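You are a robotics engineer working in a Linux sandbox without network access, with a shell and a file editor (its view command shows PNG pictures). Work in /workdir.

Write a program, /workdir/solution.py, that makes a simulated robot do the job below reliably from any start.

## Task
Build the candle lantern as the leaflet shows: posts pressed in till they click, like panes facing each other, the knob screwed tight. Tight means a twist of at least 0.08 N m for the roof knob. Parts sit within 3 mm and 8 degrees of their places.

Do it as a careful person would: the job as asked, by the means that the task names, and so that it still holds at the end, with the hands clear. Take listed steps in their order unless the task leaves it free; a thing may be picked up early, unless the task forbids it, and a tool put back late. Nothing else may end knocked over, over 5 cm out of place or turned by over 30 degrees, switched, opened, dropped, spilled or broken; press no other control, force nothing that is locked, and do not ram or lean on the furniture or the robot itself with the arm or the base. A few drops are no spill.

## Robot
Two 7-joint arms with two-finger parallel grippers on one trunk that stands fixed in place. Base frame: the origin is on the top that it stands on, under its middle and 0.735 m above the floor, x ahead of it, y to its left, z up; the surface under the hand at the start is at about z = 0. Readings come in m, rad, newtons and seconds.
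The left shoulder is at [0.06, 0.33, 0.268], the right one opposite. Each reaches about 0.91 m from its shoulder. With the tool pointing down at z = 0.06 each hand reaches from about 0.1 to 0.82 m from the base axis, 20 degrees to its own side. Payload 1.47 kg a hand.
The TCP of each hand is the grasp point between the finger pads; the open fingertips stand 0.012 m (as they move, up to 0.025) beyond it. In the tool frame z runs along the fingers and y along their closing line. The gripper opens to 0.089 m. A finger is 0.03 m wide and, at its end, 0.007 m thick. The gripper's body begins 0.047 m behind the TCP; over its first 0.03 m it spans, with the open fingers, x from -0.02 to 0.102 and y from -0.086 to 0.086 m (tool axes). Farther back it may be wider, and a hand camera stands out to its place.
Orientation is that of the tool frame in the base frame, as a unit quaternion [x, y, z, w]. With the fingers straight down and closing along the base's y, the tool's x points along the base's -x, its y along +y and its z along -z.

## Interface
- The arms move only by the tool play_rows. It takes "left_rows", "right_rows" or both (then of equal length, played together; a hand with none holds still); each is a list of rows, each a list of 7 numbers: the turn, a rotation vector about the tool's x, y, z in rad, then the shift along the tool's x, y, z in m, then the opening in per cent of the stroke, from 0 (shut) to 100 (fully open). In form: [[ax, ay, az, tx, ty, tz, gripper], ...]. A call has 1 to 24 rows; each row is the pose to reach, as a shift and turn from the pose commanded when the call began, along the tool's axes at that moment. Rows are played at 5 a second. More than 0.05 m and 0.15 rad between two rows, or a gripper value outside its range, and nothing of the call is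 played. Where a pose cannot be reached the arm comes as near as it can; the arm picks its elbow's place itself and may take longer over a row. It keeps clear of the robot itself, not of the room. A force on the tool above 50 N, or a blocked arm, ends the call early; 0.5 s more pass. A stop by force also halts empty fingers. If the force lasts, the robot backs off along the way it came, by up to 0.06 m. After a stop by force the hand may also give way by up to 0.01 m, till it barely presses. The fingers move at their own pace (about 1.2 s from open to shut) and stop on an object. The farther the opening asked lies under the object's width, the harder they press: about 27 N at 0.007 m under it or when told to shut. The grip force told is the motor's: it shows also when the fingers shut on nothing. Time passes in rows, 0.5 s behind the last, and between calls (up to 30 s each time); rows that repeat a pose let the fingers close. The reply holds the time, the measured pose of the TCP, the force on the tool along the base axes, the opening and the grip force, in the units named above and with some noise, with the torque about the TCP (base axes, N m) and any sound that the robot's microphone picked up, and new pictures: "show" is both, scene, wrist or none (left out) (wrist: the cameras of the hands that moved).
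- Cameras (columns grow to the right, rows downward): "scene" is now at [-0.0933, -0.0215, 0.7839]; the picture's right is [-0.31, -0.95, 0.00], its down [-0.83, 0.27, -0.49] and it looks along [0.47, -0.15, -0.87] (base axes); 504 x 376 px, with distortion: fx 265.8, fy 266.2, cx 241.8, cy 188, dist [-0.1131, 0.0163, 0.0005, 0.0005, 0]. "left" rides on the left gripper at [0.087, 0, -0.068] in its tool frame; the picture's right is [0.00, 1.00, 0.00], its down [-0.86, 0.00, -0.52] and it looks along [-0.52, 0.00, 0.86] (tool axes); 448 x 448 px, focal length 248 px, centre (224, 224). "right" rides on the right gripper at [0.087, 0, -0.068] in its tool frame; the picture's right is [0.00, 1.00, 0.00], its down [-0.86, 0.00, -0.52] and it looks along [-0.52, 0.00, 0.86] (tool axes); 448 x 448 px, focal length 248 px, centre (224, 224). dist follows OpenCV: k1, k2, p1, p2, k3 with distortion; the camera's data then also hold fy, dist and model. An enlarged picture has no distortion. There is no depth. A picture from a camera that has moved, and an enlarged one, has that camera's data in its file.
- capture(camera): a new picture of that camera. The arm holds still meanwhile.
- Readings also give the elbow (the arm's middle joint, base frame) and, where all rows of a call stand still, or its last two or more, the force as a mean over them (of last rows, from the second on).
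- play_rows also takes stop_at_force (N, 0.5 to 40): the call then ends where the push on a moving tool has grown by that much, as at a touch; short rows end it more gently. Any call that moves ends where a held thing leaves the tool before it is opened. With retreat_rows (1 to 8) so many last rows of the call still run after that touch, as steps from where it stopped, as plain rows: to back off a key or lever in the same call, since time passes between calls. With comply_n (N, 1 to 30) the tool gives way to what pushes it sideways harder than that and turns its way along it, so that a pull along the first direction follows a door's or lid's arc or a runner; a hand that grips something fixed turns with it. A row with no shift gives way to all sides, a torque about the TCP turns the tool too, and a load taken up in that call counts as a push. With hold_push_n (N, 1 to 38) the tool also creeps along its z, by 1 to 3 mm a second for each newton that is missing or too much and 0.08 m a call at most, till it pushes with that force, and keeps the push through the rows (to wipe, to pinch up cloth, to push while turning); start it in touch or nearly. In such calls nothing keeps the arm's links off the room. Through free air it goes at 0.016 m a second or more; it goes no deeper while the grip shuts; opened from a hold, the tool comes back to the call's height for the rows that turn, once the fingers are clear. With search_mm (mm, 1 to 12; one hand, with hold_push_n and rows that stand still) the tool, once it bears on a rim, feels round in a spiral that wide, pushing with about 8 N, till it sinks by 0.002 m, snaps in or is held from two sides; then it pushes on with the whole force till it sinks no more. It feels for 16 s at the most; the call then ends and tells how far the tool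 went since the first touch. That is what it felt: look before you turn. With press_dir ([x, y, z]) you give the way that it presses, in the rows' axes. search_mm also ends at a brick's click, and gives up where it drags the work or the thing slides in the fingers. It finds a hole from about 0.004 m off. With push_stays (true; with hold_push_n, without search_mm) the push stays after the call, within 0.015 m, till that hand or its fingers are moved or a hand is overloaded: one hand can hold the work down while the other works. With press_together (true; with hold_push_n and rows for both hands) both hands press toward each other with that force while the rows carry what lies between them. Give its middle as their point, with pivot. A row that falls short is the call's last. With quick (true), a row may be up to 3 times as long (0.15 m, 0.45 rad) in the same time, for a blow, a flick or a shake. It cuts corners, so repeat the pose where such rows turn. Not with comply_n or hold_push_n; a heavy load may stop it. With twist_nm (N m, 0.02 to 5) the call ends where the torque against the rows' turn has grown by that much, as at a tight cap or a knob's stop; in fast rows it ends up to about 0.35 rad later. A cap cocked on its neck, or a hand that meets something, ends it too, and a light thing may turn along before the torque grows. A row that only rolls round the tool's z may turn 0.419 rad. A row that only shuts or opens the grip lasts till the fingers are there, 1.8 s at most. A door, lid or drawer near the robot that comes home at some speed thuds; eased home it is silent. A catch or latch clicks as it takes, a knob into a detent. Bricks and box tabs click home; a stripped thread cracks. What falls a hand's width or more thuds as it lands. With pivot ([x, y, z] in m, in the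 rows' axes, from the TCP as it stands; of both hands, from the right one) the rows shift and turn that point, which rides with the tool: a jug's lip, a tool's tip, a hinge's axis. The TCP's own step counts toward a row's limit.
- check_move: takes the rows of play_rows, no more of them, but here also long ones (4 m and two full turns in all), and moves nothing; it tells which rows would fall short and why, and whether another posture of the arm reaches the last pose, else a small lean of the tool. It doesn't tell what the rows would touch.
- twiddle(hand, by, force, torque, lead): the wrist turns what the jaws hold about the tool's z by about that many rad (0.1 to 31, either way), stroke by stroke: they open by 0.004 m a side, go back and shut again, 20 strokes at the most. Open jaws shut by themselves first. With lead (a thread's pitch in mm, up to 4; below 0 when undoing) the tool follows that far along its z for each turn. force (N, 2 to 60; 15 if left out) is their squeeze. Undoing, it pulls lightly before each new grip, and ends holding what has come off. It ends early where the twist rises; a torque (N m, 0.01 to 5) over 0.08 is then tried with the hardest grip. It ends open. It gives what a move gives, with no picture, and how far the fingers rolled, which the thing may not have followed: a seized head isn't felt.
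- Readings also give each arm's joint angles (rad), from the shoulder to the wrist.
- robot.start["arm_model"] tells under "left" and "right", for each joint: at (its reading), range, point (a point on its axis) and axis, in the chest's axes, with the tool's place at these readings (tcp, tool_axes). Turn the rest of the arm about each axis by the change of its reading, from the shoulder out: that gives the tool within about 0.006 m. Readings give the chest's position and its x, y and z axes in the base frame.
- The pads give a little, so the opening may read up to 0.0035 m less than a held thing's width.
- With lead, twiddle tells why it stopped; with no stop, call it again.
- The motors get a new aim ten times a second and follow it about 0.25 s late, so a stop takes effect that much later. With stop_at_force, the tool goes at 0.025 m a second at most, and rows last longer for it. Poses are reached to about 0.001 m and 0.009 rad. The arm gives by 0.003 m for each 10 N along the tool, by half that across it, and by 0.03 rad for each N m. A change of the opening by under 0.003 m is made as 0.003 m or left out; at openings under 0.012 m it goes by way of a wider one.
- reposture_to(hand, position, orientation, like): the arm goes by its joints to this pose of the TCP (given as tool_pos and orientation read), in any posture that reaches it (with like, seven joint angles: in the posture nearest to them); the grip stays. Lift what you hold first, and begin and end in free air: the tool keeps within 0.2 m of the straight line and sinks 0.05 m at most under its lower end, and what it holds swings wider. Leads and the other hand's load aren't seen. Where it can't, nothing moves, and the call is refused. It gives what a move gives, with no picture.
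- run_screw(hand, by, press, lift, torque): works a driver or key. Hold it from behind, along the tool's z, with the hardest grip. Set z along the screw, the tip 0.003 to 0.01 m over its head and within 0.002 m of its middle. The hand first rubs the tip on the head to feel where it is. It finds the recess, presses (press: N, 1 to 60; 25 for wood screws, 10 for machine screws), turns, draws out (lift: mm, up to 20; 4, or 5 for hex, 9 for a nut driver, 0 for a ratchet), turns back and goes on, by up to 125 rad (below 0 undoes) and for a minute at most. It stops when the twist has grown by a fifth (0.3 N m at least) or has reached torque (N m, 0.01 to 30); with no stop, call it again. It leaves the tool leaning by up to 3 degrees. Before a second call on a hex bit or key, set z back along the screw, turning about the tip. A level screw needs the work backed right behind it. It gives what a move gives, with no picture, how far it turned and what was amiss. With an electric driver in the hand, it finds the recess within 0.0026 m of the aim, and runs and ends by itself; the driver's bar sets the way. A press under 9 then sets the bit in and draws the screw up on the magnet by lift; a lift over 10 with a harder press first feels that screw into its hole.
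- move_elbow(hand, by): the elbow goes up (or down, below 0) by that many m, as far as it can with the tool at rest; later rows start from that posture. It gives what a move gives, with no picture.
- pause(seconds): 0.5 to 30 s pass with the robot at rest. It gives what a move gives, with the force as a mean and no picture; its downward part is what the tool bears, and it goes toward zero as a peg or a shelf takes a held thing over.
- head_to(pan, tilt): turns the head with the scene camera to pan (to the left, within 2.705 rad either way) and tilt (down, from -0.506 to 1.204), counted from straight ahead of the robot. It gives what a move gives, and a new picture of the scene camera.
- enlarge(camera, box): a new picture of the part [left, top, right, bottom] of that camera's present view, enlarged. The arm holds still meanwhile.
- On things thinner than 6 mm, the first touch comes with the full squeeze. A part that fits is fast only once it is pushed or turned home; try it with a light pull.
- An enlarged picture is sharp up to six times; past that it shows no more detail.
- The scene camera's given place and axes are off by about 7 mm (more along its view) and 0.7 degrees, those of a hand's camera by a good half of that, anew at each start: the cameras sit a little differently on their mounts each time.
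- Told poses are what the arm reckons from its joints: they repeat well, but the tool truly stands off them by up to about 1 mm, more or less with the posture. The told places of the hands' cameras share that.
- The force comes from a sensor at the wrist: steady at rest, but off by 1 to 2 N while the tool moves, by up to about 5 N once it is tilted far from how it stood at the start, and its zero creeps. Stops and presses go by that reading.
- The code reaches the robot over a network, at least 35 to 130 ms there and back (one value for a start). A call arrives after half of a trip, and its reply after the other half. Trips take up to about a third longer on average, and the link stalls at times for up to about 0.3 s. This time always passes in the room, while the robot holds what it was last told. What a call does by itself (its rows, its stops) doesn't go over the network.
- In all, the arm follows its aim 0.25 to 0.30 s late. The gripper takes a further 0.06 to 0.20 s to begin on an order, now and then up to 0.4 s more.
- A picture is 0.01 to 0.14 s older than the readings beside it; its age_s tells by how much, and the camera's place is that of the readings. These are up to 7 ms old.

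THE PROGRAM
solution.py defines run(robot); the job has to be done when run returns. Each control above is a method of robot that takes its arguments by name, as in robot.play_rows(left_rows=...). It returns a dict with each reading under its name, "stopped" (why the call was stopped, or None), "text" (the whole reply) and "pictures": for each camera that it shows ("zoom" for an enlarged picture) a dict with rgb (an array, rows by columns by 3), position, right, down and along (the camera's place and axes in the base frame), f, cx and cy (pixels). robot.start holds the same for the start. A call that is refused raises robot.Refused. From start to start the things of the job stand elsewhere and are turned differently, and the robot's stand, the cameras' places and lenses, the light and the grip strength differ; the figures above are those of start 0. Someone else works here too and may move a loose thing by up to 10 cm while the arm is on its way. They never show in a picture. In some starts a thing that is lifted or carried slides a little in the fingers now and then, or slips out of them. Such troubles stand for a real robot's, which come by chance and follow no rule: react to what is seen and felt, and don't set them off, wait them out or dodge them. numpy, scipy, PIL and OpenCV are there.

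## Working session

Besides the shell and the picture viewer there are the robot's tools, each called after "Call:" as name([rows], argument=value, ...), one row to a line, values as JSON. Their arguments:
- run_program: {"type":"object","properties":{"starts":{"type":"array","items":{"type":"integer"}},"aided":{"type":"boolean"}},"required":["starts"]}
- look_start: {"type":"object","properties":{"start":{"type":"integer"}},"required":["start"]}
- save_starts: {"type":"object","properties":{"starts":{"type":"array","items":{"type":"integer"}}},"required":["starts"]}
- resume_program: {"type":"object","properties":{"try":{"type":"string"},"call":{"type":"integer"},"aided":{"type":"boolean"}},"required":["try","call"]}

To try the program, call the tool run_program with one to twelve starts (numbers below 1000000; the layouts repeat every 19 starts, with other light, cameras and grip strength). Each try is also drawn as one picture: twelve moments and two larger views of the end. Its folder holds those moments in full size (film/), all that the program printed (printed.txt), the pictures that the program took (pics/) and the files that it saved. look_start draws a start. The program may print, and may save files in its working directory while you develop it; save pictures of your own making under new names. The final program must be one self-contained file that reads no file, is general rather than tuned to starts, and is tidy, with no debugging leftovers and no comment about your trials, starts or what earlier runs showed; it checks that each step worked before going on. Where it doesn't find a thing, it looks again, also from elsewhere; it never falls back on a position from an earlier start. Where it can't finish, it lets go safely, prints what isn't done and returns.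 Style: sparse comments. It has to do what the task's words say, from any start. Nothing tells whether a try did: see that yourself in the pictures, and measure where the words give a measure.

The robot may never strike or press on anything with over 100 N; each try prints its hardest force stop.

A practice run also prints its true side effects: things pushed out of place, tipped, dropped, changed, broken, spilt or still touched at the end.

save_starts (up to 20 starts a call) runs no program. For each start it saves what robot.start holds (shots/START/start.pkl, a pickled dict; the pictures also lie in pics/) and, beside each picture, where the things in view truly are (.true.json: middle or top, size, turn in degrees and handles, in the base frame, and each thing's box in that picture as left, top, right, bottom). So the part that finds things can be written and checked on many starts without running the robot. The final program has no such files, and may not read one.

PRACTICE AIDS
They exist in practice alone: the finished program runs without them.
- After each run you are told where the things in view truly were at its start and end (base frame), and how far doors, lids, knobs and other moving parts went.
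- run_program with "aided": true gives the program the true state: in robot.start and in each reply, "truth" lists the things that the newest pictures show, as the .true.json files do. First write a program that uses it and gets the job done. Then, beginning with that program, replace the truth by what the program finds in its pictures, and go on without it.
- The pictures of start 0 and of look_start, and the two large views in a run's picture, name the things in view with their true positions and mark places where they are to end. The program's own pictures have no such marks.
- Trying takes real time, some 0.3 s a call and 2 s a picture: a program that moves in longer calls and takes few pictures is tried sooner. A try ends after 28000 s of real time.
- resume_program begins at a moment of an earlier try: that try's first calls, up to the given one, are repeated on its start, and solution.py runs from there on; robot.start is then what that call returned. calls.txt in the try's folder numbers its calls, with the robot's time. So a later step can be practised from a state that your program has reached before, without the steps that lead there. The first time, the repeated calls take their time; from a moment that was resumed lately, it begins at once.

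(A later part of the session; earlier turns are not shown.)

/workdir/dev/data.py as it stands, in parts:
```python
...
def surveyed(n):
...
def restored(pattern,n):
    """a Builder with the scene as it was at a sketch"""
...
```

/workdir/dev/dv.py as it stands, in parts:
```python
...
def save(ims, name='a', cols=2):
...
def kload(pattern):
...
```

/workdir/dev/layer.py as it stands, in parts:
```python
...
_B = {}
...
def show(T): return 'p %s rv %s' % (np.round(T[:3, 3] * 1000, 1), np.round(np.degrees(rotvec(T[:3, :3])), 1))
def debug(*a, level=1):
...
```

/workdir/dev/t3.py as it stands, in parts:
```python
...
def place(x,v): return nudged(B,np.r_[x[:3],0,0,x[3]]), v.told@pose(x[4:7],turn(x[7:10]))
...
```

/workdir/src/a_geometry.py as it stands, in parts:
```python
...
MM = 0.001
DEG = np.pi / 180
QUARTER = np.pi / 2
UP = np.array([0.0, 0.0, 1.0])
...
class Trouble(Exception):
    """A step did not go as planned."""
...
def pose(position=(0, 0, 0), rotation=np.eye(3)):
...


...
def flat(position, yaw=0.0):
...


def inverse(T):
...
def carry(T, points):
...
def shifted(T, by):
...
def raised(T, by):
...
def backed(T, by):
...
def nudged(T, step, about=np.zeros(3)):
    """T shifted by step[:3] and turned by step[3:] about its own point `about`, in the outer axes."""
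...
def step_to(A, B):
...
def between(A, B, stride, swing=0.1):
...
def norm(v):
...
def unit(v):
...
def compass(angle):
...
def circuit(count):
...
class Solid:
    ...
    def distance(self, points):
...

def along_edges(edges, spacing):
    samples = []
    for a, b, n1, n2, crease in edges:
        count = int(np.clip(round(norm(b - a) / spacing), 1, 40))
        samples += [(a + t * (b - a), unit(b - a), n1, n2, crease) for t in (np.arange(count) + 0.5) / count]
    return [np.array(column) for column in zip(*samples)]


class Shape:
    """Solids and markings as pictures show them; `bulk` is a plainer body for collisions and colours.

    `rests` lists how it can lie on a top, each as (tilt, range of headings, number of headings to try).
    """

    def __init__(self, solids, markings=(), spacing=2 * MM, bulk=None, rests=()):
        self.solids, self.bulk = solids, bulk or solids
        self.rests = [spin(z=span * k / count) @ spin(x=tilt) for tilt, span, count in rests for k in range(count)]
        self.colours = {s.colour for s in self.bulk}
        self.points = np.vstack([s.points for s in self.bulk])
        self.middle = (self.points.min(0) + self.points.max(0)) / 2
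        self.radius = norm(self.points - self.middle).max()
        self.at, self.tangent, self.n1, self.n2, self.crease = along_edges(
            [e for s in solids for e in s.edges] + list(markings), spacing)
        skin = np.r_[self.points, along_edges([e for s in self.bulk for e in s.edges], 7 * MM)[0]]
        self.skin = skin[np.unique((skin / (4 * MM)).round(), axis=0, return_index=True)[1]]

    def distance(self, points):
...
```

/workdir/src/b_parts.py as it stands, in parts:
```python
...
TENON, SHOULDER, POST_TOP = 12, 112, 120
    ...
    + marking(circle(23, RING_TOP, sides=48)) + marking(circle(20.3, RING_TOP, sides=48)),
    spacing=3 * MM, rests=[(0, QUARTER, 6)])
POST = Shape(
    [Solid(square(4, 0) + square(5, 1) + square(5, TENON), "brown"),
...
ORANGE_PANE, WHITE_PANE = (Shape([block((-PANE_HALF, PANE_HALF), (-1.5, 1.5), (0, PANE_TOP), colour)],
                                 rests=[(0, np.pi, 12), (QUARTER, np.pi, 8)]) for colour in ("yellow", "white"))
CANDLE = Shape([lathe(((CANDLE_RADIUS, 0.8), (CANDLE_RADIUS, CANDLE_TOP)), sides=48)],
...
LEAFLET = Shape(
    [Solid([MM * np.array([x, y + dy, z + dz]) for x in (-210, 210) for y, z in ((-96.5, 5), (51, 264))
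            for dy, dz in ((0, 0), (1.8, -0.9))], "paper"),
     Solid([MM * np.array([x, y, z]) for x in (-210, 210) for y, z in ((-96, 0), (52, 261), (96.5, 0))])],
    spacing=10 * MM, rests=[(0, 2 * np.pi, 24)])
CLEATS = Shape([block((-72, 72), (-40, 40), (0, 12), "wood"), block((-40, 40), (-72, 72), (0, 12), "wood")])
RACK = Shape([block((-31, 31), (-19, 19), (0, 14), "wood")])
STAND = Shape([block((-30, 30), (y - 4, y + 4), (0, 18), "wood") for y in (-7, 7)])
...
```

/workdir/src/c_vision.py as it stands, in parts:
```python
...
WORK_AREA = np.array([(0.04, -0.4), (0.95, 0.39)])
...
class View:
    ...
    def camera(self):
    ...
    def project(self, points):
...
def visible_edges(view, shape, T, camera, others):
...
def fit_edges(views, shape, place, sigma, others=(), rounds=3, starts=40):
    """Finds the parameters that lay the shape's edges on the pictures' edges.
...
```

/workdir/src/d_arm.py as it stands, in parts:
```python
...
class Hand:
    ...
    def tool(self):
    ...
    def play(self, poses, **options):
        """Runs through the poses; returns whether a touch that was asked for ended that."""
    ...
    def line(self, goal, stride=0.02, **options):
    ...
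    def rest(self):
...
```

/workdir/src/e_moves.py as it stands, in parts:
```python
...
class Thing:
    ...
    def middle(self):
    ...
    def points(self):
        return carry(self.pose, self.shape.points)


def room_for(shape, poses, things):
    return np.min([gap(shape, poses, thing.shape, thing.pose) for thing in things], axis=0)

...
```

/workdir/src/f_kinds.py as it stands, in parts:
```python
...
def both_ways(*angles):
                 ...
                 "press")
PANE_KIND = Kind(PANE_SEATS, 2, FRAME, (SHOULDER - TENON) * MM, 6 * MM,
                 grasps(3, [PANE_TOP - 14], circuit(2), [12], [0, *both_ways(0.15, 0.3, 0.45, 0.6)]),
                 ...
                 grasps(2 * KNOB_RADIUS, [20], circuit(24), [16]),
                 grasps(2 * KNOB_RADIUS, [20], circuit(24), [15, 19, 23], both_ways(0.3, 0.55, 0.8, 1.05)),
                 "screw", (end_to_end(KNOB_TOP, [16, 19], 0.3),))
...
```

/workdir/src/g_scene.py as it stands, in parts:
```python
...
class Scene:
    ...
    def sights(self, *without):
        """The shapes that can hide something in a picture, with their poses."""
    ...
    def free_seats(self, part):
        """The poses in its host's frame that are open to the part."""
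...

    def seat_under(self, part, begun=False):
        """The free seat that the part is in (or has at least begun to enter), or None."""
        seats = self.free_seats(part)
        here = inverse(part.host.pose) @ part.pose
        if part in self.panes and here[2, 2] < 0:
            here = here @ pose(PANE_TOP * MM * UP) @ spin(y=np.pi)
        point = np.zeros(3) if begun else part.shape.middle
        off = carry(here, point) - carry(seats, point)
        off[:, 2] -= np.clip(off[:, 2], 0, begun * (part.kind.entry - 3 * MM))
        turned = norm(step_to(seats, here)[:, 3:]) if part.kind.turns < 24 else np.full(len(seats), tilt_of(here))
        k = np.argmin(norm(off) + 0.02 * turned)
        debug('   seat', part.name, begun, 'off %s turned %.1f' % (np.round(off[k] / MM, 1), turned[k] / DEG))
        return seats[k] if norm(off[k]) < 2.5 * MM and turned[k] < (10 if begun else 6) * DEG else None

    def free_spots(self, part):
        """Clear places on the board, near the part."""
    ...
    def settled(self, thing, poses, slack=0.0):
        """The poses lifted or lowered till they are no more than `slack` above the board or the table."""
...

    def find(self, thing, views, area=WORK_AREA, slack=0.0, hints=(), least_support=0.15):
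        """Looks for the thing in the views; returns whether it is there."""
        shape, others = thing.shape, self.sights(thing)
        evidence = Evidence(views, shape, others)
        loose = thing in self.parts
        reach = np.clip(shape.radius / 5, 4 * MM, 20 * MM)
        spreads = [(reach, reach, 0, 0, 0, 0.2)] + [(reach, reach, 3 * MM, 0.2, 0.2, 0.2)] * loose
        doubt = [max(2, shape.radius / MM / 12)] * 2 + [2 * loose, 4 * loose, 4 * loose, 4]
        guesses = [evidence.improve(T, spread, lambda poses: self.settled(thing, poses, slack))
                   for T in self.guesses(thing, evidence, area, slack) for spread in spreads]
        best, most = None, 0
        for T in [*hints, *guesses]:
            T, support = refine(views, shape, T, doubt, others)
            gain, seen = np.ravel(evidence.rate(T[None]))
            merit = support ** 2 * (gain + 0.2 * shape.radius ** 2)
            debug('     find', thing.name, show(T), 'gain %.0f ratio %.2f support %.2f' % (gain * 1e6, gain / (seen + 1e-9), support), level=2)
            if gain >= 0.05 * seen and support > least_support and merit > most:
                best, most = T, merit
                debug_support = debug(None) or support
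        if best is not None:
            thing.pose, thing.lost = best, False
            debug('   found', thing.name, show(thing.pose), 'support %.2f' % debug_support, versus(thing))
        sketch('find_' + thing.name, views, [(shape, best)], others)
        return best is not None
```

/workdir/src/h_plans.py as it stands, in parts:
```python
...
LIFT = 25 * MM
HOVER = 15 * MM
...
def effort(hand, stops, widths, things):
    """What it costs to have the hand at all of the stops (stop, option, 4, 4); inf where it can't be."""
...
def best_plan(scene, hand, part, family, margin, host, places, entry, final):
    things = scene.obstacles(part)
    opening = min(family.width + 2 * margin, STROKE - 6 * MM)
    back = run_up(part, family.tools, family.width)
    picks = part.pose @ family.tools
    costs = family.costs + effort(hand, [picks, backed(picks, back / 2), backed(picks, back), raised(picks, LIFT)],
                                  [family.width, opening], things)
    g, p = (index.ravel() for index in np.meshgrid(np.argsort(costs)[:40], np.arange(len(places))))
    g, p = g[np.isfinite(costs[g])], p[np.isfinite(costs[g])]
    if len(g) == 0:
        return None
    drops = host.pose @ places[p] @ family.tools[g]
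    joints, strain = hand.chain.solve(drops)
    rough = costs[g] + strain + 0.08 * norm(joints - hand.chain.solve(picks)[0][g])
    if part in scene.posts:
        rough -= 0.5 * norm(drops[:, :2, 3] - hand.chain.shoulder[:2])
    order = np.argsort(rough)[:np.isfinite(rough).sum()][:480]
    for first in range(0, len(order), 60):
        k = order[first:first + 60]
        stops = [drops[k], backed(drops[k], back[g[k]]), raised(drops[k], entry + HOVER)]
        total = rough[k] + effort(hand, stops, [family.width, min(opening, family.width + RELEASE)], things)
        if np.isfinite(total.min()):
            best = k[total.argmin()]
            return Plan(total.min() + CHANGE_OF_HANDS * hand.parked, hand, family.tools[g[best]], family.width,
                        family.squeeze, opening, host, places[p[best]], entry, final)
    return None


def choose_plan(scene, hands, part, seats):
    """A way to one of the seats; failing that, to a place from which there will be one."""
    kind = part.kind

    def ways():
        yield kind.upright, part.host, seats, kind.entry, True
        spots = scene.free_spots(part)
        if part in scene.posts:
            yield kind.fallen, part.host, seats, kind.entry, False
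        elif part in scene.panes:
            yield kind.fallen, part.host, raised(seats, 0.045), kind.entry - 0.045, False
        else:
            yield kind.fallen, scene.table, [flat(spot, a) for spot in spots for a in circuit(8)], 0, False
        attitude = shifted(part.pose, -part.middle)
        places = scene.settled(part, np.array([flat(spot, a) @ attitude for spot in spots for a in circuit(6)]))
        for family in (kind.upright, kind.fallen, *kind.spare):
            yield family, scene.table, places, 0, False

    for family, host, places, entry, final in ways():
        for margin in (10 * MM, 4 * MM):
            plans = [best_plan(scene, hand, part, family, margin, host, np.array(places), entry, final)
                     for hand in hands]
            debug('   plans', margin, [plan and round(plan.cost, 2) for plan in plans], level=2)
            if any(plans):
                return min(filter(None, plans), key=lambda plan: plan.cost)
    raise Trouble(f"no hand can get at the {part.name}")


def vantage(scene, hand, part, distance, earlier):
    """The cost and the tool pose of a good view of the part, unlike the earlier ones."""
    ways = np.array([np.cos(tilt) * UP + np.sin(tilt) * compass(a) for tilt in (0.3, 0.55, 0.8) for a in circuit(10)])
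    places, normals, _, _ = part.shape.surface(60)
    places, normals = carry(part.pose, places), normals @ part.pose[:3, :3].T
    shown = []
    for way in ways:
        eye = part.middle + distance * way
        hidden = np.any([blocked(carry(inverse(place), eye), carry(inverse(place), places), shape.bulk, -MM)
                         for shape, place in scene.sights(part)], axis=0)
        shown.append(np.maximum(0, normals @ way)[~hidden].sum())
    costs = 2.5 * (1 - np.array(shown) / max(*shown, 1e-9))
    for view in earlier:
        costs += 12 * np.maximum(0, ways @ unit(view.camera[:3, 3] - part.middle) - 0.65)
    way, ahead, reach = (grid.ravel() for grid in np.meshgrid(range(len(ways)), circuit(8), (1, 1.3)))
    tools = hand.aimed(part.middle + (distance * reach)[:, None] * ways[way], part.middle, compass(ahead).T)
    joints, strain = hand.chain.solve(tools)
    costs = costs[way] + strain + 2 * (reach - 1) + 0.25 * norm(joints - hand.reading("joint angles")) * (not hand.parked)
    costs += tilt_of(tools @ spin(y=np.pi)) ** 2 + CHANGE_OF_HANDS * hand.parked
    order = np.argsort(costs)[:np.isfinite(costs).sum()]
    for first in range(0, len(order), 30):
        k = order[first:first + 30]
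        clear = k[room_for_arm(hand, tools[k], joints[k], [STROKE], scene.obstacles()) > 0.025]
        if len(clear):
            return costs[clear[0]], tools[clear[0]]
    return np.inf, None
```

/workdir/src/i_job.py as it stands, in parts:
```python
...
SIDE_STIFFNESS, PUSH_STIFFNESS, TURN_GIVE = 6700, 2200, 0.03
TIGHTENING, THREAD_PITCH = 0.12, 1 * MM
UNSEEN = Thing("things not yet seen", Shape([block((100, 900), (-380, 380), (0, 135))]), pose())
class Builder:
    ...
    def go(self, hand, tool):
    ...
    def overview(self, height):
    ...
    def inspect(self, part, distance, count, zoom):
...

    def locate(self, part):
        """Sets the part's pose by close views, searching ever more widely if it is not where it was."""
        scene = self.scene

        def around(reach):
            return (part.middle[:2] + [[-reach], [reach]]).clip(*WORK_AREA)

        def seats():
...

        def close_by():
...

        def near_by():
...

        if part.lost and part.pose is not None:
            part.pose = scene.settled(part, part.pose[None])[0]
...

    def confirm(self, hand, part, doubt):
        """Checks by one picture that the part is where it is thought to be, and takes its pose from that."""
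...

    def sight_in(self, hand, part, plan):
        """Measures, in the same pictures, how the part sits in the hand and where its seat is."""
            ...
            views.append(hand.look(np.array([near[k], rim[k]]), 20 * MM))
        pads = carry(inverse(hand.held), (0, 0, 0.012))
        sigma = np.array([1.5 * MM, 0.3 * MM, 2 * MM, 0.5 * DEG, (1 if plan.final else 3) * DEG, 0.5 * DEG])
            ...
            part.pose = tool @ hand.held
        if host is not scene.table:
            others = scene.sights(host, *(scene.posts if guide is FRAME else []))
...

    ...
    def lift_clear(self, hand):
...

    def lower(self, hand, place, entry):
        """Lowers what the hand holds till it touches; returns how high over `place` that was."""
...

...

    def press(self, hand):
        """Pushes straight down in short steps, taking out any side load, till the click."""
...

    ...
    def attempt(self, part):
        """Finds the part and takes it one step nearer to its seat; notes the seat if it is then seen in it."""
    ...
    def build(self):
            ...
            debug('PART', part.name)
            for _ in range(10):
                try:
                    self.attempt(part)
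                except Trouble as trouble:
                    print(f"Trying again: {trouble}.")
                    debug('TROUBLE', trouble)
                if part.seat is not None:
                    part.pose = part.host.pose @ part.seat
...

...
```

```bash
cd /workdir && grep -a "white pane" runs/015_start32/log.txt | sed -e 's/  */ /g' | cut -c1-140 | head -42; ls runs/015_start32/k*find_white* | head -3
```

```text
 103 175 find white pane p [733.9 -93.3 8.8] rv [ 1.4 -0.9 0.8] gain 5505 ratio 0.53 support 0.36
 103 175 find white pane p [737.9 -96.4 15.6] rv [-1.3 -5.6 1.1] gain 7018 ratio 0.74 support 0.34
 103 175 find white pane p [620. 36.9 10.3] rv [ 1.6 -0.1 -0.2] gain 5516 ratio 0.71 support 0.44
 103 175 find white pane p [620.2 36.9 12.4] rv [ 1.3 -0.4 -0.1] gain 5771 ratio 0.73 support 0.47
 103 176 find white pane p [222.9 -40. 11.5] rv [90.9 -0.5 -0.4] gain 2065 ratio 1.00 support 0.85
 103 176 find white pane p [221.5 -40.8 17.2] rv [91.5 4.3 -3.7] gain 2124 ratio 1.00 support 0.40
 103 176 found white pane p [222.9 -40. 11.5] rv [90.9 -0.5 -0.4] support 0.85 TRUE off [-397.6 -127.4 -48.3] tilt 2
 103 178 find white pane p [733.9 -93.3 8.8] rv [ 1.4 -0.9 0.8] gain 5505 ratio 0.53 support 0.36
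 103 178 find white pane p [737.9 -96.4 15.6] rv [-1.3 -5.6 1.1] gain 7018 ratio 0.74 support 0.34
 103 178 find white pane p [620. 36.9 10.3] rv [ 1.6 -0.1 -0.2] gain 5516 ratio 0.71 support 0.44
 103 179 find white pane p [620.2 36.9 12.4] rv [ 1.3 -0.4 -0.1] gain 5771 ratio 0.73 support 0.47
 103 179 found white pane p [620.2 36.9 12.4] rv [ 1.3 -0.4 -0.1] support 0.47 TRUE off [-0.1 -2.2 2.8] tilt 2
 508 798 PART white pane
 519 810 find white pane p [223.2 -40.9 10.5] rv [89.9 0.2 -0.8] gain 391 ratio 1.00 support 0.36
 519 810 find white pane p [202.7 -37.1 18.6] rv [96.2 4.5 -0.3] gain 203 ratio 1.00 support 0.12
 519 810 find white pane p [220.7 -41.9 14.1] rv [89.8 -0.5 -0.3] gain 482 ratio 1.00 support 0.40
 519 810 find white pane p [133.4 -88.8 10.6] rv [58.5 78.1 71.5] gain 410 ratio 1.00 support 0.26
 519 810 find white pane p [154.3 -71.9 19.8] rv [79.7 58.5 52.3] gain 318 ratio 1.00 support 0.12
 519 810 find white pane p [ 186.2 -125.9 10. ] rv [ 24.5 113.3 112.7] gain 296 ratio 0.97 support 0.19
 519 810 find white pane p [ 210.2 -132.6 22.8] rv [ 11.3 133.7 119.9] gain 244 ratio 1.00 support 0.26
 519 810 found white pane p [220.7 -41.9 14.1] rv [89.8 -0.5 -0.3] support 0.40 TRUE off [-399.7 -129.4 -44.7] tilt 2
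 519 810 seat white pane False off [-197.9 -64.2 -64.3] turned 119.8
 519 811 TROUBLE no hand can get at the white pane
 529 821 find white pane p [223.6 -42. 14. ] rv [90.9 -0.4 -0.5] gain 143 ratio 1.00 support 0.62
 529 821 find white pane p [221.2 -9.9 9. ] rv [88.4 -6.4 -1.7] gain 37 ratio 1.00 support 0.00
 529 821 find white pane p [224.2 -16. 21. ] rv [91.8 -0.4 -0.5] gain -96 ratio -0.28 support 0.49
 529 821 find white pane p [162.3 -80.7 31.3] rv [71.4 67.8 70.5] gain 74 ratio 1.00 support 0.42
 529 821 find white pane p [162.3 -80.7 30.7] rv [72. 67.3 71.2] gain 69 ratio 1.00 support 0.41
 529 821 find white pane p [ 191.4 -112.8 9.8] rv [ 24.5 113.5 116. ] gain 72 ratio 1.00 support 0.18
 529 821 find white pane p [ 193.4 -121.7 19.7] rv [ 21.7 115.8 110.7] gain -31 ratio -0.20 support 0.08
 529 821 found white pane p [223.6 -42. 14. ] rv [90.9 -0.4 -0.5] support 0.62 TRUE off [-396.8 -129.5 -45.7] tilt 2
 529 821 seat white pane False off [-195. -64.4 -65.3] turned 119.4
 529 822 TROUBLE no hand can get at the white pane
 540 834 find white pane p [224. -42.1 15.2] rv [91.1 -0.5 -0.5] gain 1160 ratio 1.00 support 0.50
 540 834 find white pane p [196.7 -31.9 10.5] rv [89.6 9.6 9.6] gain 1426 ratio 1.00 support 0.00
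 540 834 find white pane p [220. -35.8 10.9] rv [89.9 -2.8 -3.8] gain 1378 ratio 1.00 support 0.00
 540 834 find white pane p [ 190.3 -113.9 11.6] rv [ 22.9 117.8 114.6] gain 1097 ratio 1.00 support 0.36
 540 834 find white pane p [ 199.3 -109.5 14.1] rv [ 7.2 119.8 116.9] gain 1270 ratio 1.00 support 0.13
 540 834 find white pane p [162.2 -86. 24.6] rv [82.7 76. 64.7] gain 1241 ratio 1.00 support 0.38
 540 834 find white pane p [161.6 -89.5 19.3] rv [71.6 70.8 67.8] gain 1146 ratio 1.00 support 0.33
 540 834 found white pane p [224. -42.1 15.2] rv [91.1 -0.5 -0.5] support 0.50 TRUE off [-396.6 -129.6 -44.8] tilt 2
 540 834 seat white pane False off [-194.8 -64.4 -64.4] turned 119.3
runs/015_start32/k030_find_white_pane.jpg
runs/015_start32/k030_find_white_pane.pkl
runs/015_start32/k031_find_white_pane.jpg
```

View /workdir/runs/015_start32/k030_find_white_pane.jpg

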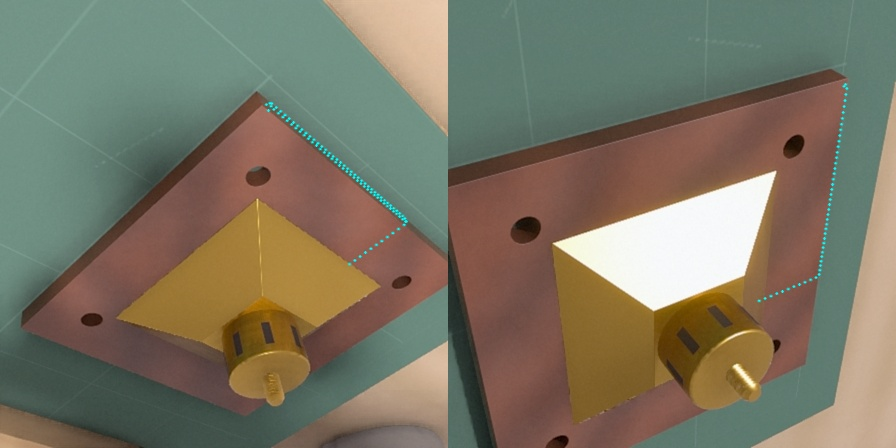

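```bash
cd /workdir && cat > dev/ed.py <<'E'
def sub(f,a,b,n=1):
    f='/workdir/src/'+f; s=open(f).read(); assert s.count(a)>=1,(f,a); open(f,'w').write(s.replace(a,b) if n==0 else s.replace(a,b,n))
def span(f,a,b,new):
    f='/workdir/src/'+f; s=open(f).read(); i=s.index(a); j=s.index(b,i) if b else len(s); open(f,'w').write(s[:i]+new+s[j:])
E
cd dev && python3 - <<'E'
from ed import *
f='a_geometry.py'
sub(f,'''def along_edges(edges, spacing):''','''def along_edges(edges, spacing, least=1):''')
sub(f,'''spacing), 1, 40))
        samples += [(a + t * (b - a), unit(b - a), n1, n2, crease) for t in (np.arange(count) + 0.5) / count]
''','''spacing), 1, 40))
        shares = (np.arange(count) + 0.5) / count if count >= least else np.linspace(0.3, 0.7, least)
        samples += [(a + t * (b - a), unit(b - a), n1, n2, crease) for t in shares]
''')
sub(f,'''number of headings to try).
''','''number of headings to try).
    Edges are sampled at `spacing`, and short ones `least` times.
''')
sub(f,"spacing=2 * MM, bulk=None, rests=()):","spacing=2 * MM, least=1, bulk=None, rests=(), glints=()):")
sub(f,"self.colours = {s.colour for s in self.bulk}","self.colours = {s.colour for s in self.bulk} | set(glints)")
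sub(f,"+ list(markings), spacing)","+ list(markings), spacing, least)")
f='b_parts.py'
sub(f,'''                                 rests=[(0, np.pi, 12), (QUARTER, np.pi, 8)]) for colour in ("yellow", "white"))''','''                                 spacing=7 * MM, least=7, rests=[(0, np.pi, 12), (QUARTER, np.pi, 8)])
                           for colour in ("yellow", "white"))''')
sub(f,'''12))],
    spacing=3 * MM, rests=[(0, QUARTER, 6)])''','''12))],
    spacing=3 * MM, rests=[(0, QUARTER, 6)], glints=["white"])''')

f='g_scene.py'
sub(f,'''    def find(self, thing''','''    def credit(self, thing, T, views):
        """Below 1 for a pose that is mostly hidden; 0 for one inside another thing."""
        shape, others = thing.shape, self.sights(thing)
        inner = carry(T, shape.middle + 0.6 * (shape.skin - shape.middle))
        if any((other.distance(carry(inverse(place), inner)) < -MM).mean() > 0.4 for other, place in others
               if other not in (CLEATS, RACK, STAND, LEAFLET)):
            return 0
        seen, whole = (sum(len(visible_edges(view, shape, T, view.camera, hiding)) for view in views)
                       for hiding in (others, ()))
        return min(1, 2 * seen / max(whole, 1))

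    def find(self, thing''')
sub(f,'''            gain, seen = np.ravel''','''            support *= self.credit(thing, T, views)
            gain, seen = np.ravel''')

f='f_kinds.py'
sub(f,"[15, 19, 23], both_ways(0.3, 0.55, 0.8, 1.05)),","[15, 19, 23], both_ways(0.3, 0.55, 0.8, 1.05, 1.4)),")
sub(f,"(SHOULDER - TENON) * MM, 6 * MM,","(SHOULDER - TENON) * MM, 12 * MM,")

f='h_plans.py'
span(f,'def choose_plan','def vantage','''def first_plan(scene, hands, part, ways):
    for family, host, places, entry, final in ways:
        for margin in (10 * MM, 4 * MM):
            plans = [best_plan(scene, hand, part, family, margin, host, np.array(places), entry, final)
                     for hand in hands]
            debug('   plans', margin, [plan and round(float(plan.cost), 2) for plan in plans], level=2)
            if any(plans):
                return min(filter(None, plans), key=lambda plan: plan.cost)
    return None


def ways_onward(scene, part, seats):
    """Ways to fit the part, then ways to stand it up."""
    kind = part.kind
    yield kind.upright, part.host, seats, kind.entry, True
    if part in scene.panes:
        yield kind.fallen, part.host, raised(seats, 0.045), kind.entry - 0.045, False
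    elif part not in scene.posts:
        yield kind.fallen, scene.table, [flat(p, a) for p in scene.free_spots(part) for a in circuit(8)], 0, False
    if kind.fastening:
        yield kind.fallen, part.host, seats, kind.entry, False


def choose_plan(scene, hands, part, seats):
    """A way onward for the part; failing that, a way to a clear place from which there will be one."""
    plan = first_plan(scene, hands, part, ways_onward(scene, part, seats))
    if plan:
        return plan
    here, attitude = part.pose, shifted(part.pose, -part.middle)
    places = [scene.settled(part, flat(p, a) @ attitude) for p in scene.free_spots(part) for a in circuit(6)]
    families = (part.kind.upright, part.kind.fallen, *part.kind.spare)
    for _ in range(min(len(places), 10)):
        plan = first_plan(scene, hands, part, [(family, scene.table, places, 0, False) for family in families])
        if plan is None:
            break
        part.pose = plan.place
        onward = first_plan(scene, hands, part, ways_onward(scene, part, seats))
        part.pose = here
        if onward:
            return plan
        places = [place for place in places if not np.allclose(place, plan.place)]
    raise Trouble(f"no hand can get at the {part.name}")


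''')
sub(f,'''    picks = part.pose @ family.tools
    costs = family.costs + effort(hand, [picks, backed(picks, back / 2), backed(picks, back), raised(picks, LIFT)],
                                  [family.width, opening], things)
''','''    picks = part.pose @ family.tools
    stops = np.array([picks, backed(picks, back / 2), backed(picks, back), raised(picks, LIFT)])
    downward, costs = picks[:, 2, 2] < -0.2, np.full(len(picks), np.inf)
    if downward.any():
        costs[downward] = family.costs[downward] + effort(hand, stops[:, downward], [family.width, opening], things)
''')

f='i_job.py'
span(f,"        pads = carry(inverse(hand.held)","        if host is not scene.table:",'''        pads, down = carry(inverse(hand.held), (0, 0, 0.012)), -tool[2, :3]

        def held(x):
            return shifted(nudged(hand.held, x[:6], pads), (x[6] + 2 * MM) * down)

        sigma = np.r_[np.array([0.7, 0.3, 0.5]) * MM, np.array([0.4, 0.7, 0.4]) * DEG, 5 * MM]
        fits = [fit_edges(views, part.shape, lambda x, view: (tool @ held(x), view.camera), sigma * scale, starts=80)
                for scale in (1, np.array([4, 2, 4, 3, 8, 3, 1.5]))]
        step, support = fits[fits[1][1] > fits[0][1] + (0.12 if plan.final else 0)]
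        debug('   in hand', part.name, np.round((step + 2 * MM * np.eye(7)[6]) / ([MM] * 3 + [DEG] * 3 + [MM]), 2), 'support %.2f %.2f' % (fits[0][1], fits[1][1]))
        if support > 0.2:
            hand.held = held(step)
            part.pose = tool @ hand.held
''')
span(f,"    def lower(self","    def press(self",'''    def lower(self, hand, place, entry, sunk):
        """Feels what the hand holds down into its place; returns whether it got there.

        Side loads are given way to. Where it sits on a rim, it is lifted and set a little away from that rim.
        """
        goal = place @ inverse(hand.held)
        hand.line(raised(goal, entry + HOVER))
        hand.line(raised(goal, entry + 9 * MM))
        hand.free = hand.load
        hand.line(raised(goal, entry + 4 * MM))
        last, stuck, hops = np.inf, 0, 0
        for _ in range(90):
            here, push = hand.tool @ hand.held, hand.push
            height = here[2, 3] - place[2, 3]
            debug('     feel', np.round(step_to(place, here) / ([MM] * 3 + [DEG] * 3), 2), push, level=2)
            if height < sunk and push[2] > 3.5 or height < -9 * MM:
                debug('   lowered', np.round(step_to(place, here) / ([MM] * 3 + [DEG] * 3), 2), push, hand.sounds)
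                return True
            stuck, last = stuck + 1 if push[2] > 3.5 and last - height < 0.4 * MM else 0, height
            centre = carry(inverse(hand.tool), here[:3, 3] + UP * np.clip(entry - height, 0, entry) / 2)
            arm = hand.tool[:3, :3] @ centre
            side, twist = push[:3] * [1, 1, 0], push[3:] - np.cross(arm, push[:3])
            if stuck < 2:
                give = 1 / SIDE_STIFFNESS + TURN_GIVE * arm[2] ** 2
                step = 0.8 * np.r_[give * side * (norm(side) > 0.6), TURN_GIVE * twist * (norm(twist) > 0.07)]
                sliding = push[2] < 1.5 and sunk + 8 * MM < height < entry - 8 * MM
                step[2] = -8 * MM if sliding else (push[2] - FEELING) / PUSH_STIFFNESS
                hand.play(between(hand.tool, nudged(hand.tool, step, centre), 4 * MM))
                continue
            away = np.cross(twist, UP) / push[2]
            away = away if norm(away) > 0.014 else side if norm(side) > 0.6 else compass(2.4 * hops)
            debug('   BLOCKED %.1f' % (height / MM), push, away)
            hops, stuck = hops + 1, 0
            if hops > 7:
                break
            hand.play([raised(hand.tool, push[2] / PUSH_STIFFNESS + 2 * MM)])
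            hand.line(shifted(goal, (here - place)[:3, 3] + 0.8 * MM * unit(away) + 1.5 * MM * UP))
        hand.line(raised(hand.tool, entry + HOVER - height), 0.01)
        return False

    def bring(self, plan):
        """Carries what the hand holds to the plan's place and lowers it in."""
        hand, part, taken = plan.hand, plan.hand.holding, plan.hand.held
        sunk = 9 * MM if plan.host is self.scene.table else part.kind.sunk
        self.lift_clear(hand)
        for _ in range(3):
            above = raised(plan.host.pose @ plan.place, plan.entry + HOVER) @ inverse(hand.held)
            if part is self.scene.roof:
                above = raised(above, 0.02) @ pose((-0.075, 0, 0))
            self.go(hand, above)
            hand.rest()
            hand.held = taken
            self.sight_in(hand, part, plan)
            if self.lower(hand, plan.host.pose @ plan.place, plan.entry, sunk):
                return
        raise Trouble(f"the {part.name} does not go in")

''')
sub(f,"TIGHTENING, THREAD_PITCH = 0.12, 1 * MM","FEELING, TIGHTENING, THREAD_PITCH = 6.5, 0.12, 1 * MM")
sub(f,'''            for _ in range(10):
                try:
                    self.attempt(part)
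                except Trouble as trouble:
                    print(f"Trying again: {trouble}.")
                    debug('TROUBLE', trouble)
''','''            troubles = 0
            for _ in range(12):
                try:
                    self.attempt(part)
                except Trouble as trouble:
                    print(f"Trying again: {trouble}.")
                    debug('TROUBLE', trouble)
                    troubles += 1
                    part.lost |= troubles % 3 == 0
''')
span(f,"        if part.lost and part.pose is not None:","    def confirm",'''        if not part.lost and (close_by() or near_by() and close_by()):
            return
        part.lost = True
        views = self.overview(0.4)
        for loose in scene.parts:
            if loose.seat is None and loose is not part and not loose.lost:
                scene.find(loose, views, around(loose, 0.02), hints=[loose.pose])
        if not (scene.find(part, views, slack=0.025) and close_by()):
            part.lost = True
            raise Trouble(f"the {part.name} was not found")

''')
E
grep -n "def around" -A16 /workdir/src/i_job.py
```

```text
103:        def around(reach):
104-            return (part.middle[:2] + [[-reach], [reach]]).clip(*WORK_AREA)
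105-
106-        def seats():
107-            places = part.host.pose @ scene.free_seats(part)[::part.kind.turns]
108-            return [T for T in places if norm((T - part.pose)[:2, 3]) < 0.04]
109-
110-        def close_by():
111-            views = self.inspect(part, 0.16 + part.shape.radius, 2, zoom=True)
112-            return scene.find(part, views, around(0.025), 0.025, [part.pose, *seats()], least_support=0.3)
113-
114-        def near_by():
115-            return scene.find(part, self.inspect(part, 0.3, 3, zoom=False), around(0.2), 0.025, seats())
116-
117-        if not part.lost and (close_by() or near_by() and close_by()):
118-            return
119-        part.lost = True
```

```bash
cd /workdir/dev && python3 - <<'E'
from ed import *
f='i_job.py'
span(f,"    def locate(self","    def confirm",'''    def search(self):
        """Looks over the whole table again for the parts that are not yet fitted."""
        scene = self.scene
        loose = [part for part in scene.parts if part.seat is None]
        for part in loose:
            if part.lost and part.pose is not None:
                part.pose = scene.settled(part, part.pose)
        views = self.overview(0.4)
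        for part in loose:
            part.lost = part.lost or not scene.find(part, views, part.around(0.02), hints=[part.pose])
        for part in loose:
            if part.lost and not scene.find(part, views, slack=0.025, hints=scene.seat_poses(part)):
                scene.find(part, views, scene.base.around(0.07), slack=0.17)

    def locate(self, part):
        """Sets the part's pose by close views, searching ever more widely if it is not where it was."""
        scene = self.scene

        def seats():
            return [T for T in scene.seat_poses(part) if norm((T - part.pose)[:2, 3]) < 0.04]

        def close_by():
            views = self.inspect(part, 0.16 + part.shape.radius, 2, zoom=True)
            return scene.find(part, views, part.around(0.025), 0.025, [part.pose, *seats()], least_support=0.3)

        def near_by():
            return scene.find(part, self.inspect(part, 0.3, 3, zoom=False), part.around(0.2), 0.025, seats())

        if part.lost or not (close_by() or near_by() and close_by()):
            part.lost = True
            self.search()
            part.lost = part.lost or not close_by()
        if part.lost:
            raise Trouble(f"the {part.name} was not found")

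''')
sub('e_moves.py','''        return carry(self.pose, self.shape.points)
''','''        return carry(self.pose, self.shape.points)

    def around(self, reach):
        return (self.middle[:2] + [[-reach], [reach]]).clip(*WORK_AREA)
''')
sub('g_scene.py','''    def seat_under(''','''    def seat_poses(self, part):
        return [] if part.host.lost else list(part.host.pose @ self.free_seats(part)[::part.kind.turns])

    def seat_under(''')
E
cat > t25.py <<'E'
from data import *
b,V,d=restored('015_start30/k041',30); sc=b.scene; k=sc.knob; _B['level']=2
t=time.time(); p=choose_plan(sc,b.hands,k,sc.free_seats(k)); print(p.hand.side,p.cost,p.host.name,show(p.grasp),show(p.place),time.time()-t)
b=surveyed(13); sc=b.scene; k=sc.knob
for q in sc.parts[:-1]: q.seat=sc.free_seats(q)[0]; q.pose=q.host.pose@q.seat
t=time.time(); p=choose_plan(sc,b.hands,k,sc.free_seats(k)); print(p.hand.side,p.cost,p.host.name,show(p.grasp),show(p.place),time.time()-t)
E
python3 t25.py | cut -c1-200; cat t14.py
```

```text
from data import *
import sys, dv
cal=pickle.load(open('cal.pkl','rb')); dv.debug=lambda *a:None
for n in RUNS:
    M={h:np.eye(4) for h in ('left','right')}
    S,C=balanced(n,M); sc=Scene([]); W=world(n); print('=====',n); sc.feet={s:Thing('arm',ARM_FOOT,pose((0.06,0.33*s,0))) for s in (1,-1)}
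    def rep(L):
      for th in L:
        t=time.time(); ok=sc.find(th,S); c=[(norm(carry(w[2],w[1].middle)-th.middle),w) for w in W if w[1] is th.shape] if ok else []
        if ok: g,sn=np.ravel(Evidence(S,th.shape,sc.sights(th)).rate(th.pose[None])); sup=refine(S,th.shape,th.pose,[.1]*6,sc.sights(th))[1]
        print(th.name,'%.1f'%(min(c,key=lambda c:c[0])[0]*1000) if c else ok and th.pose[:2,3].round(3),ok and '(%.2f %.2f);'%(g/sn,sup),end=' ')
      print()
    rep([sc.board,sc.leaflet,sc.roof,sc.base])
    for k,h in enumerate(M):
        t=time.time(); B,s=calibrate(C[5*k:5*k+5],M[h],sc.base.pose,[]); print('  ',h,show(B),show(M[h]),round(s,2),'d',show(inverse(cal[n][h])@M[h]),round(time.time()-t,1))
    rep([sc.board,sc.leaflet,sc.roof,*sc.posts,*sc.panes,sc.candle,sc.knob]); cal[n]=M
pickle.dump(cal,open('cal2.pkl','wb'))Traceback (most recent call last):
  File "/workdir/dev/t25.py", line 2, in <module>
    b,V,d=restored('015_start30/k041',30); sc=b.scene; k=sc.knob; _B['level']=2
                                                                  ^^
NameError: name '_B' is not defined
```

```bash
cd /workdir/dev && sed -i "s/_B\['level'\]=2/import dv; dv._B['level']=2/" t25.py && python3 t25.py | cut -c1-200 | uniq -c; sed -i '$d' t14.py; sed -i 's/for n in RUNS:/for n in (13,0,15,18):/' t14.py; python3 t14.py | grep -v "^   " | cut -c1-420
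```

```text
      1    plans 0.01 [None, None]
      1    plans 0.004 [None, None]
      1    plans 0.01 [None, None]
      1    plans 0.004 [None, None]
      1    plans 0.01 [5.63, 5.52]
      1 right 5.5247017376763115 roof p [11.33 19.63 23.91] rv [ 99.65  57.53 -83.93] p [ 0.  0. 42.] rv [ 0.  0. 60.] 4.464083194732666
      1    plans 0.01 [None, None]
      1    plans 0.004 [None, None]
      1    plans 0.01 [None, None]
      1    plans 0.004 [None, None]
      1    plans 0.01 [None, None]
      1    plans 0.004 [None, None]
      1    plans 0.01 [None, None]
      1    plans 0.004 [None, None]
      1    plans 0.01 [None, None]
      1    plans 0.004 [None, None]
      1    plans 0.01 [None, 4.65]
      1    plans 0.01 [None, None]
      1    plans 0.004 [None, None]
      1    plans 0.01 [7.7, 6.75]
      1 right 4.651131108695179 table p [-4.7  17.53 21.11] rv [ -18.03  136.95 -100.99] p [459.72 100.1   18.16] rv [ 56.64 -53.86 -58.19] 10.489546060562134
===== 13Traceback (most recent call last):
  File "/workdir/dev/t14.py", line 13, in <module>
    rep([sc.board,sc.leaflet,sc.roof,sc.base])
    ~~~^^^^^^^^^^^^^^^^^^^^^^^^^^^^^^^^^^^^^^^
  File "/workdir/dev/t14.py", line 9, in rep
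    t=time.time(); ok=sc.find(th,S); c=[(norm(carry(w[2],w[1].middle)-th.middle),w) for w in W if w[1] is th.shape] if ok else []
                      ~~~~~~~^^^^^^
  File "<string>", line 1038, in find
TypeError: <lambda>() got an unexpected keyword argument 'level'
```

```bash
cd /workdir/dev && sed -i 's/dv.debug=lambda \*a:None/dv.debug=lambda *a,**k:None/' t14.py && (python3 t14.py | grep -v "^   " | cut -c1-420); cat > t26.py <<'E'
from dv import *
ims=[]
for pat in ('015_start19/k*find_orange','015_start19/k*find_white','015_start37/k*find_orange','015_start37/k*find_white'):
    V,d=kload(pat); T=d['poses'][0]
    for v in V:
        x,z=np.meshgrid(np.linspace(-40,40,160),np.linspace(102,-3,210)); side=np.sign(carry(inverse(T),v.camera[:3,3])[1])
        u=v.project(carry(T,np.stack([x,0*x+1.5*side,z],-1).reshape(-1,3)*MM)).reshape(210,160,2).astype(np.float32)
        ims.append(cv2.remap(v.rgb,u,None,cv2.INTER_LINEAR))
save(ims,cols=8)
E
python3 t26.py
```

```text
===== 13
board [ 0.464 -0.025] (0.75 0.35); leaflet [0.808 0.245] (0.82 0.39); roof 4.7 (0.68 0.32); base 5.8 (0.66 0.34); 
board [ 0.46 -0.02] (0.81 0.62); leaflet [0.804 0.247] (0.76 0.62); roof 0.9 (0.80 0.55); post 1.2 (0.64 0.35); post 0.9 (0.59 0.39); post 1.4 (0.47 0.28); post 1.8 (0.62 0.29); orange pane 0.7 (0.68 0.47); orange pane 0.8 (0.76 0.40); white pane 1.5 (0.74 0.45); white pane 1.3 (0.57 0.39); candle 1.2 (0.90 0.46); knob 1.1 (0.89 0.32); 
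===== 0
board [ 0.513 -0.018] (0.71 0.44); leaflet [0.82  0.267] (0.78 0.38); roof 3.7 (0.73 0.38); base 3.5 (0.67 0.36); 
board [ 0.511 -0.02 ] (0.78 0.64); leaflet [0.82  0.264] (0.73 0.59); roof 0.8 (0.82 0.48); post 1.3 (0.56 0.34); post 1.4 (0.53 0.26); post 1.6 (0.53 0.28); post 3.1 (0.35 0.20); orange pane 1.6 (0.67 0.42); orange pane 2.0 (0.76 0.41); white pane 1.8 (0.80 0.44); white pane 6.8 (0.74 0.34); candle 1.2 (0.86 0.60); knob 1.7 (0.26 0.45); 
===== 15
board [ 0.456 -0.021] (0.74 0.41); leaflet [0.825 0.261] (0.76 0.42); roof 4.2 (0.61 0.35); base 3.6 (0.74 0.33); 
board [ 0.46  -0.021] (0.81 0.66); leaflet [0.802 0.261] (0.77 0.28); roof 2.0 (0.80 0.52); post 1.3 (0.60 0.30); post 1.4 (0.62 0.30); post 2.1 (0.56 0.28); post 1.7 (0.38 0.25); orange pane 0.7 (0.63 0.45); orange pane 0.5 (0.74 0.44); white pane 0.4 (0.78 0.48); white pane 3.0 (0.74 0.38); candle 1.6 (0.89 0.57); knob 2.1 (0.32 0.47); 
===== 18
board [ 0.464 -0.018] (0.75 0.35); leaflet [0.796 0.274] (0.79 0.50); roof 5.3 (0.79 0.39); base 4.5 (0.73 0.38); 
board [ 0.461 -0.021] (0.83 0.65); leaflet [0.792 0.272] (0.75 0.56); roof 0.4 (0.89 0.53); post 1.3 (0.64 0.36); post 1.5 (0.60 0.34); post 1.6 (0.59 0.30); post 2.0 (0.44 0.28); orange pane 1.0 (0.64 0.44); orange pane 2.0 (0.72 0.46); white pane 0.9 (0.79 0.50); white pane 6.3 (0.70 0.40); candle 1.2 (0.90 0.61); knob 1.7 (0.33 0.49); 
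```

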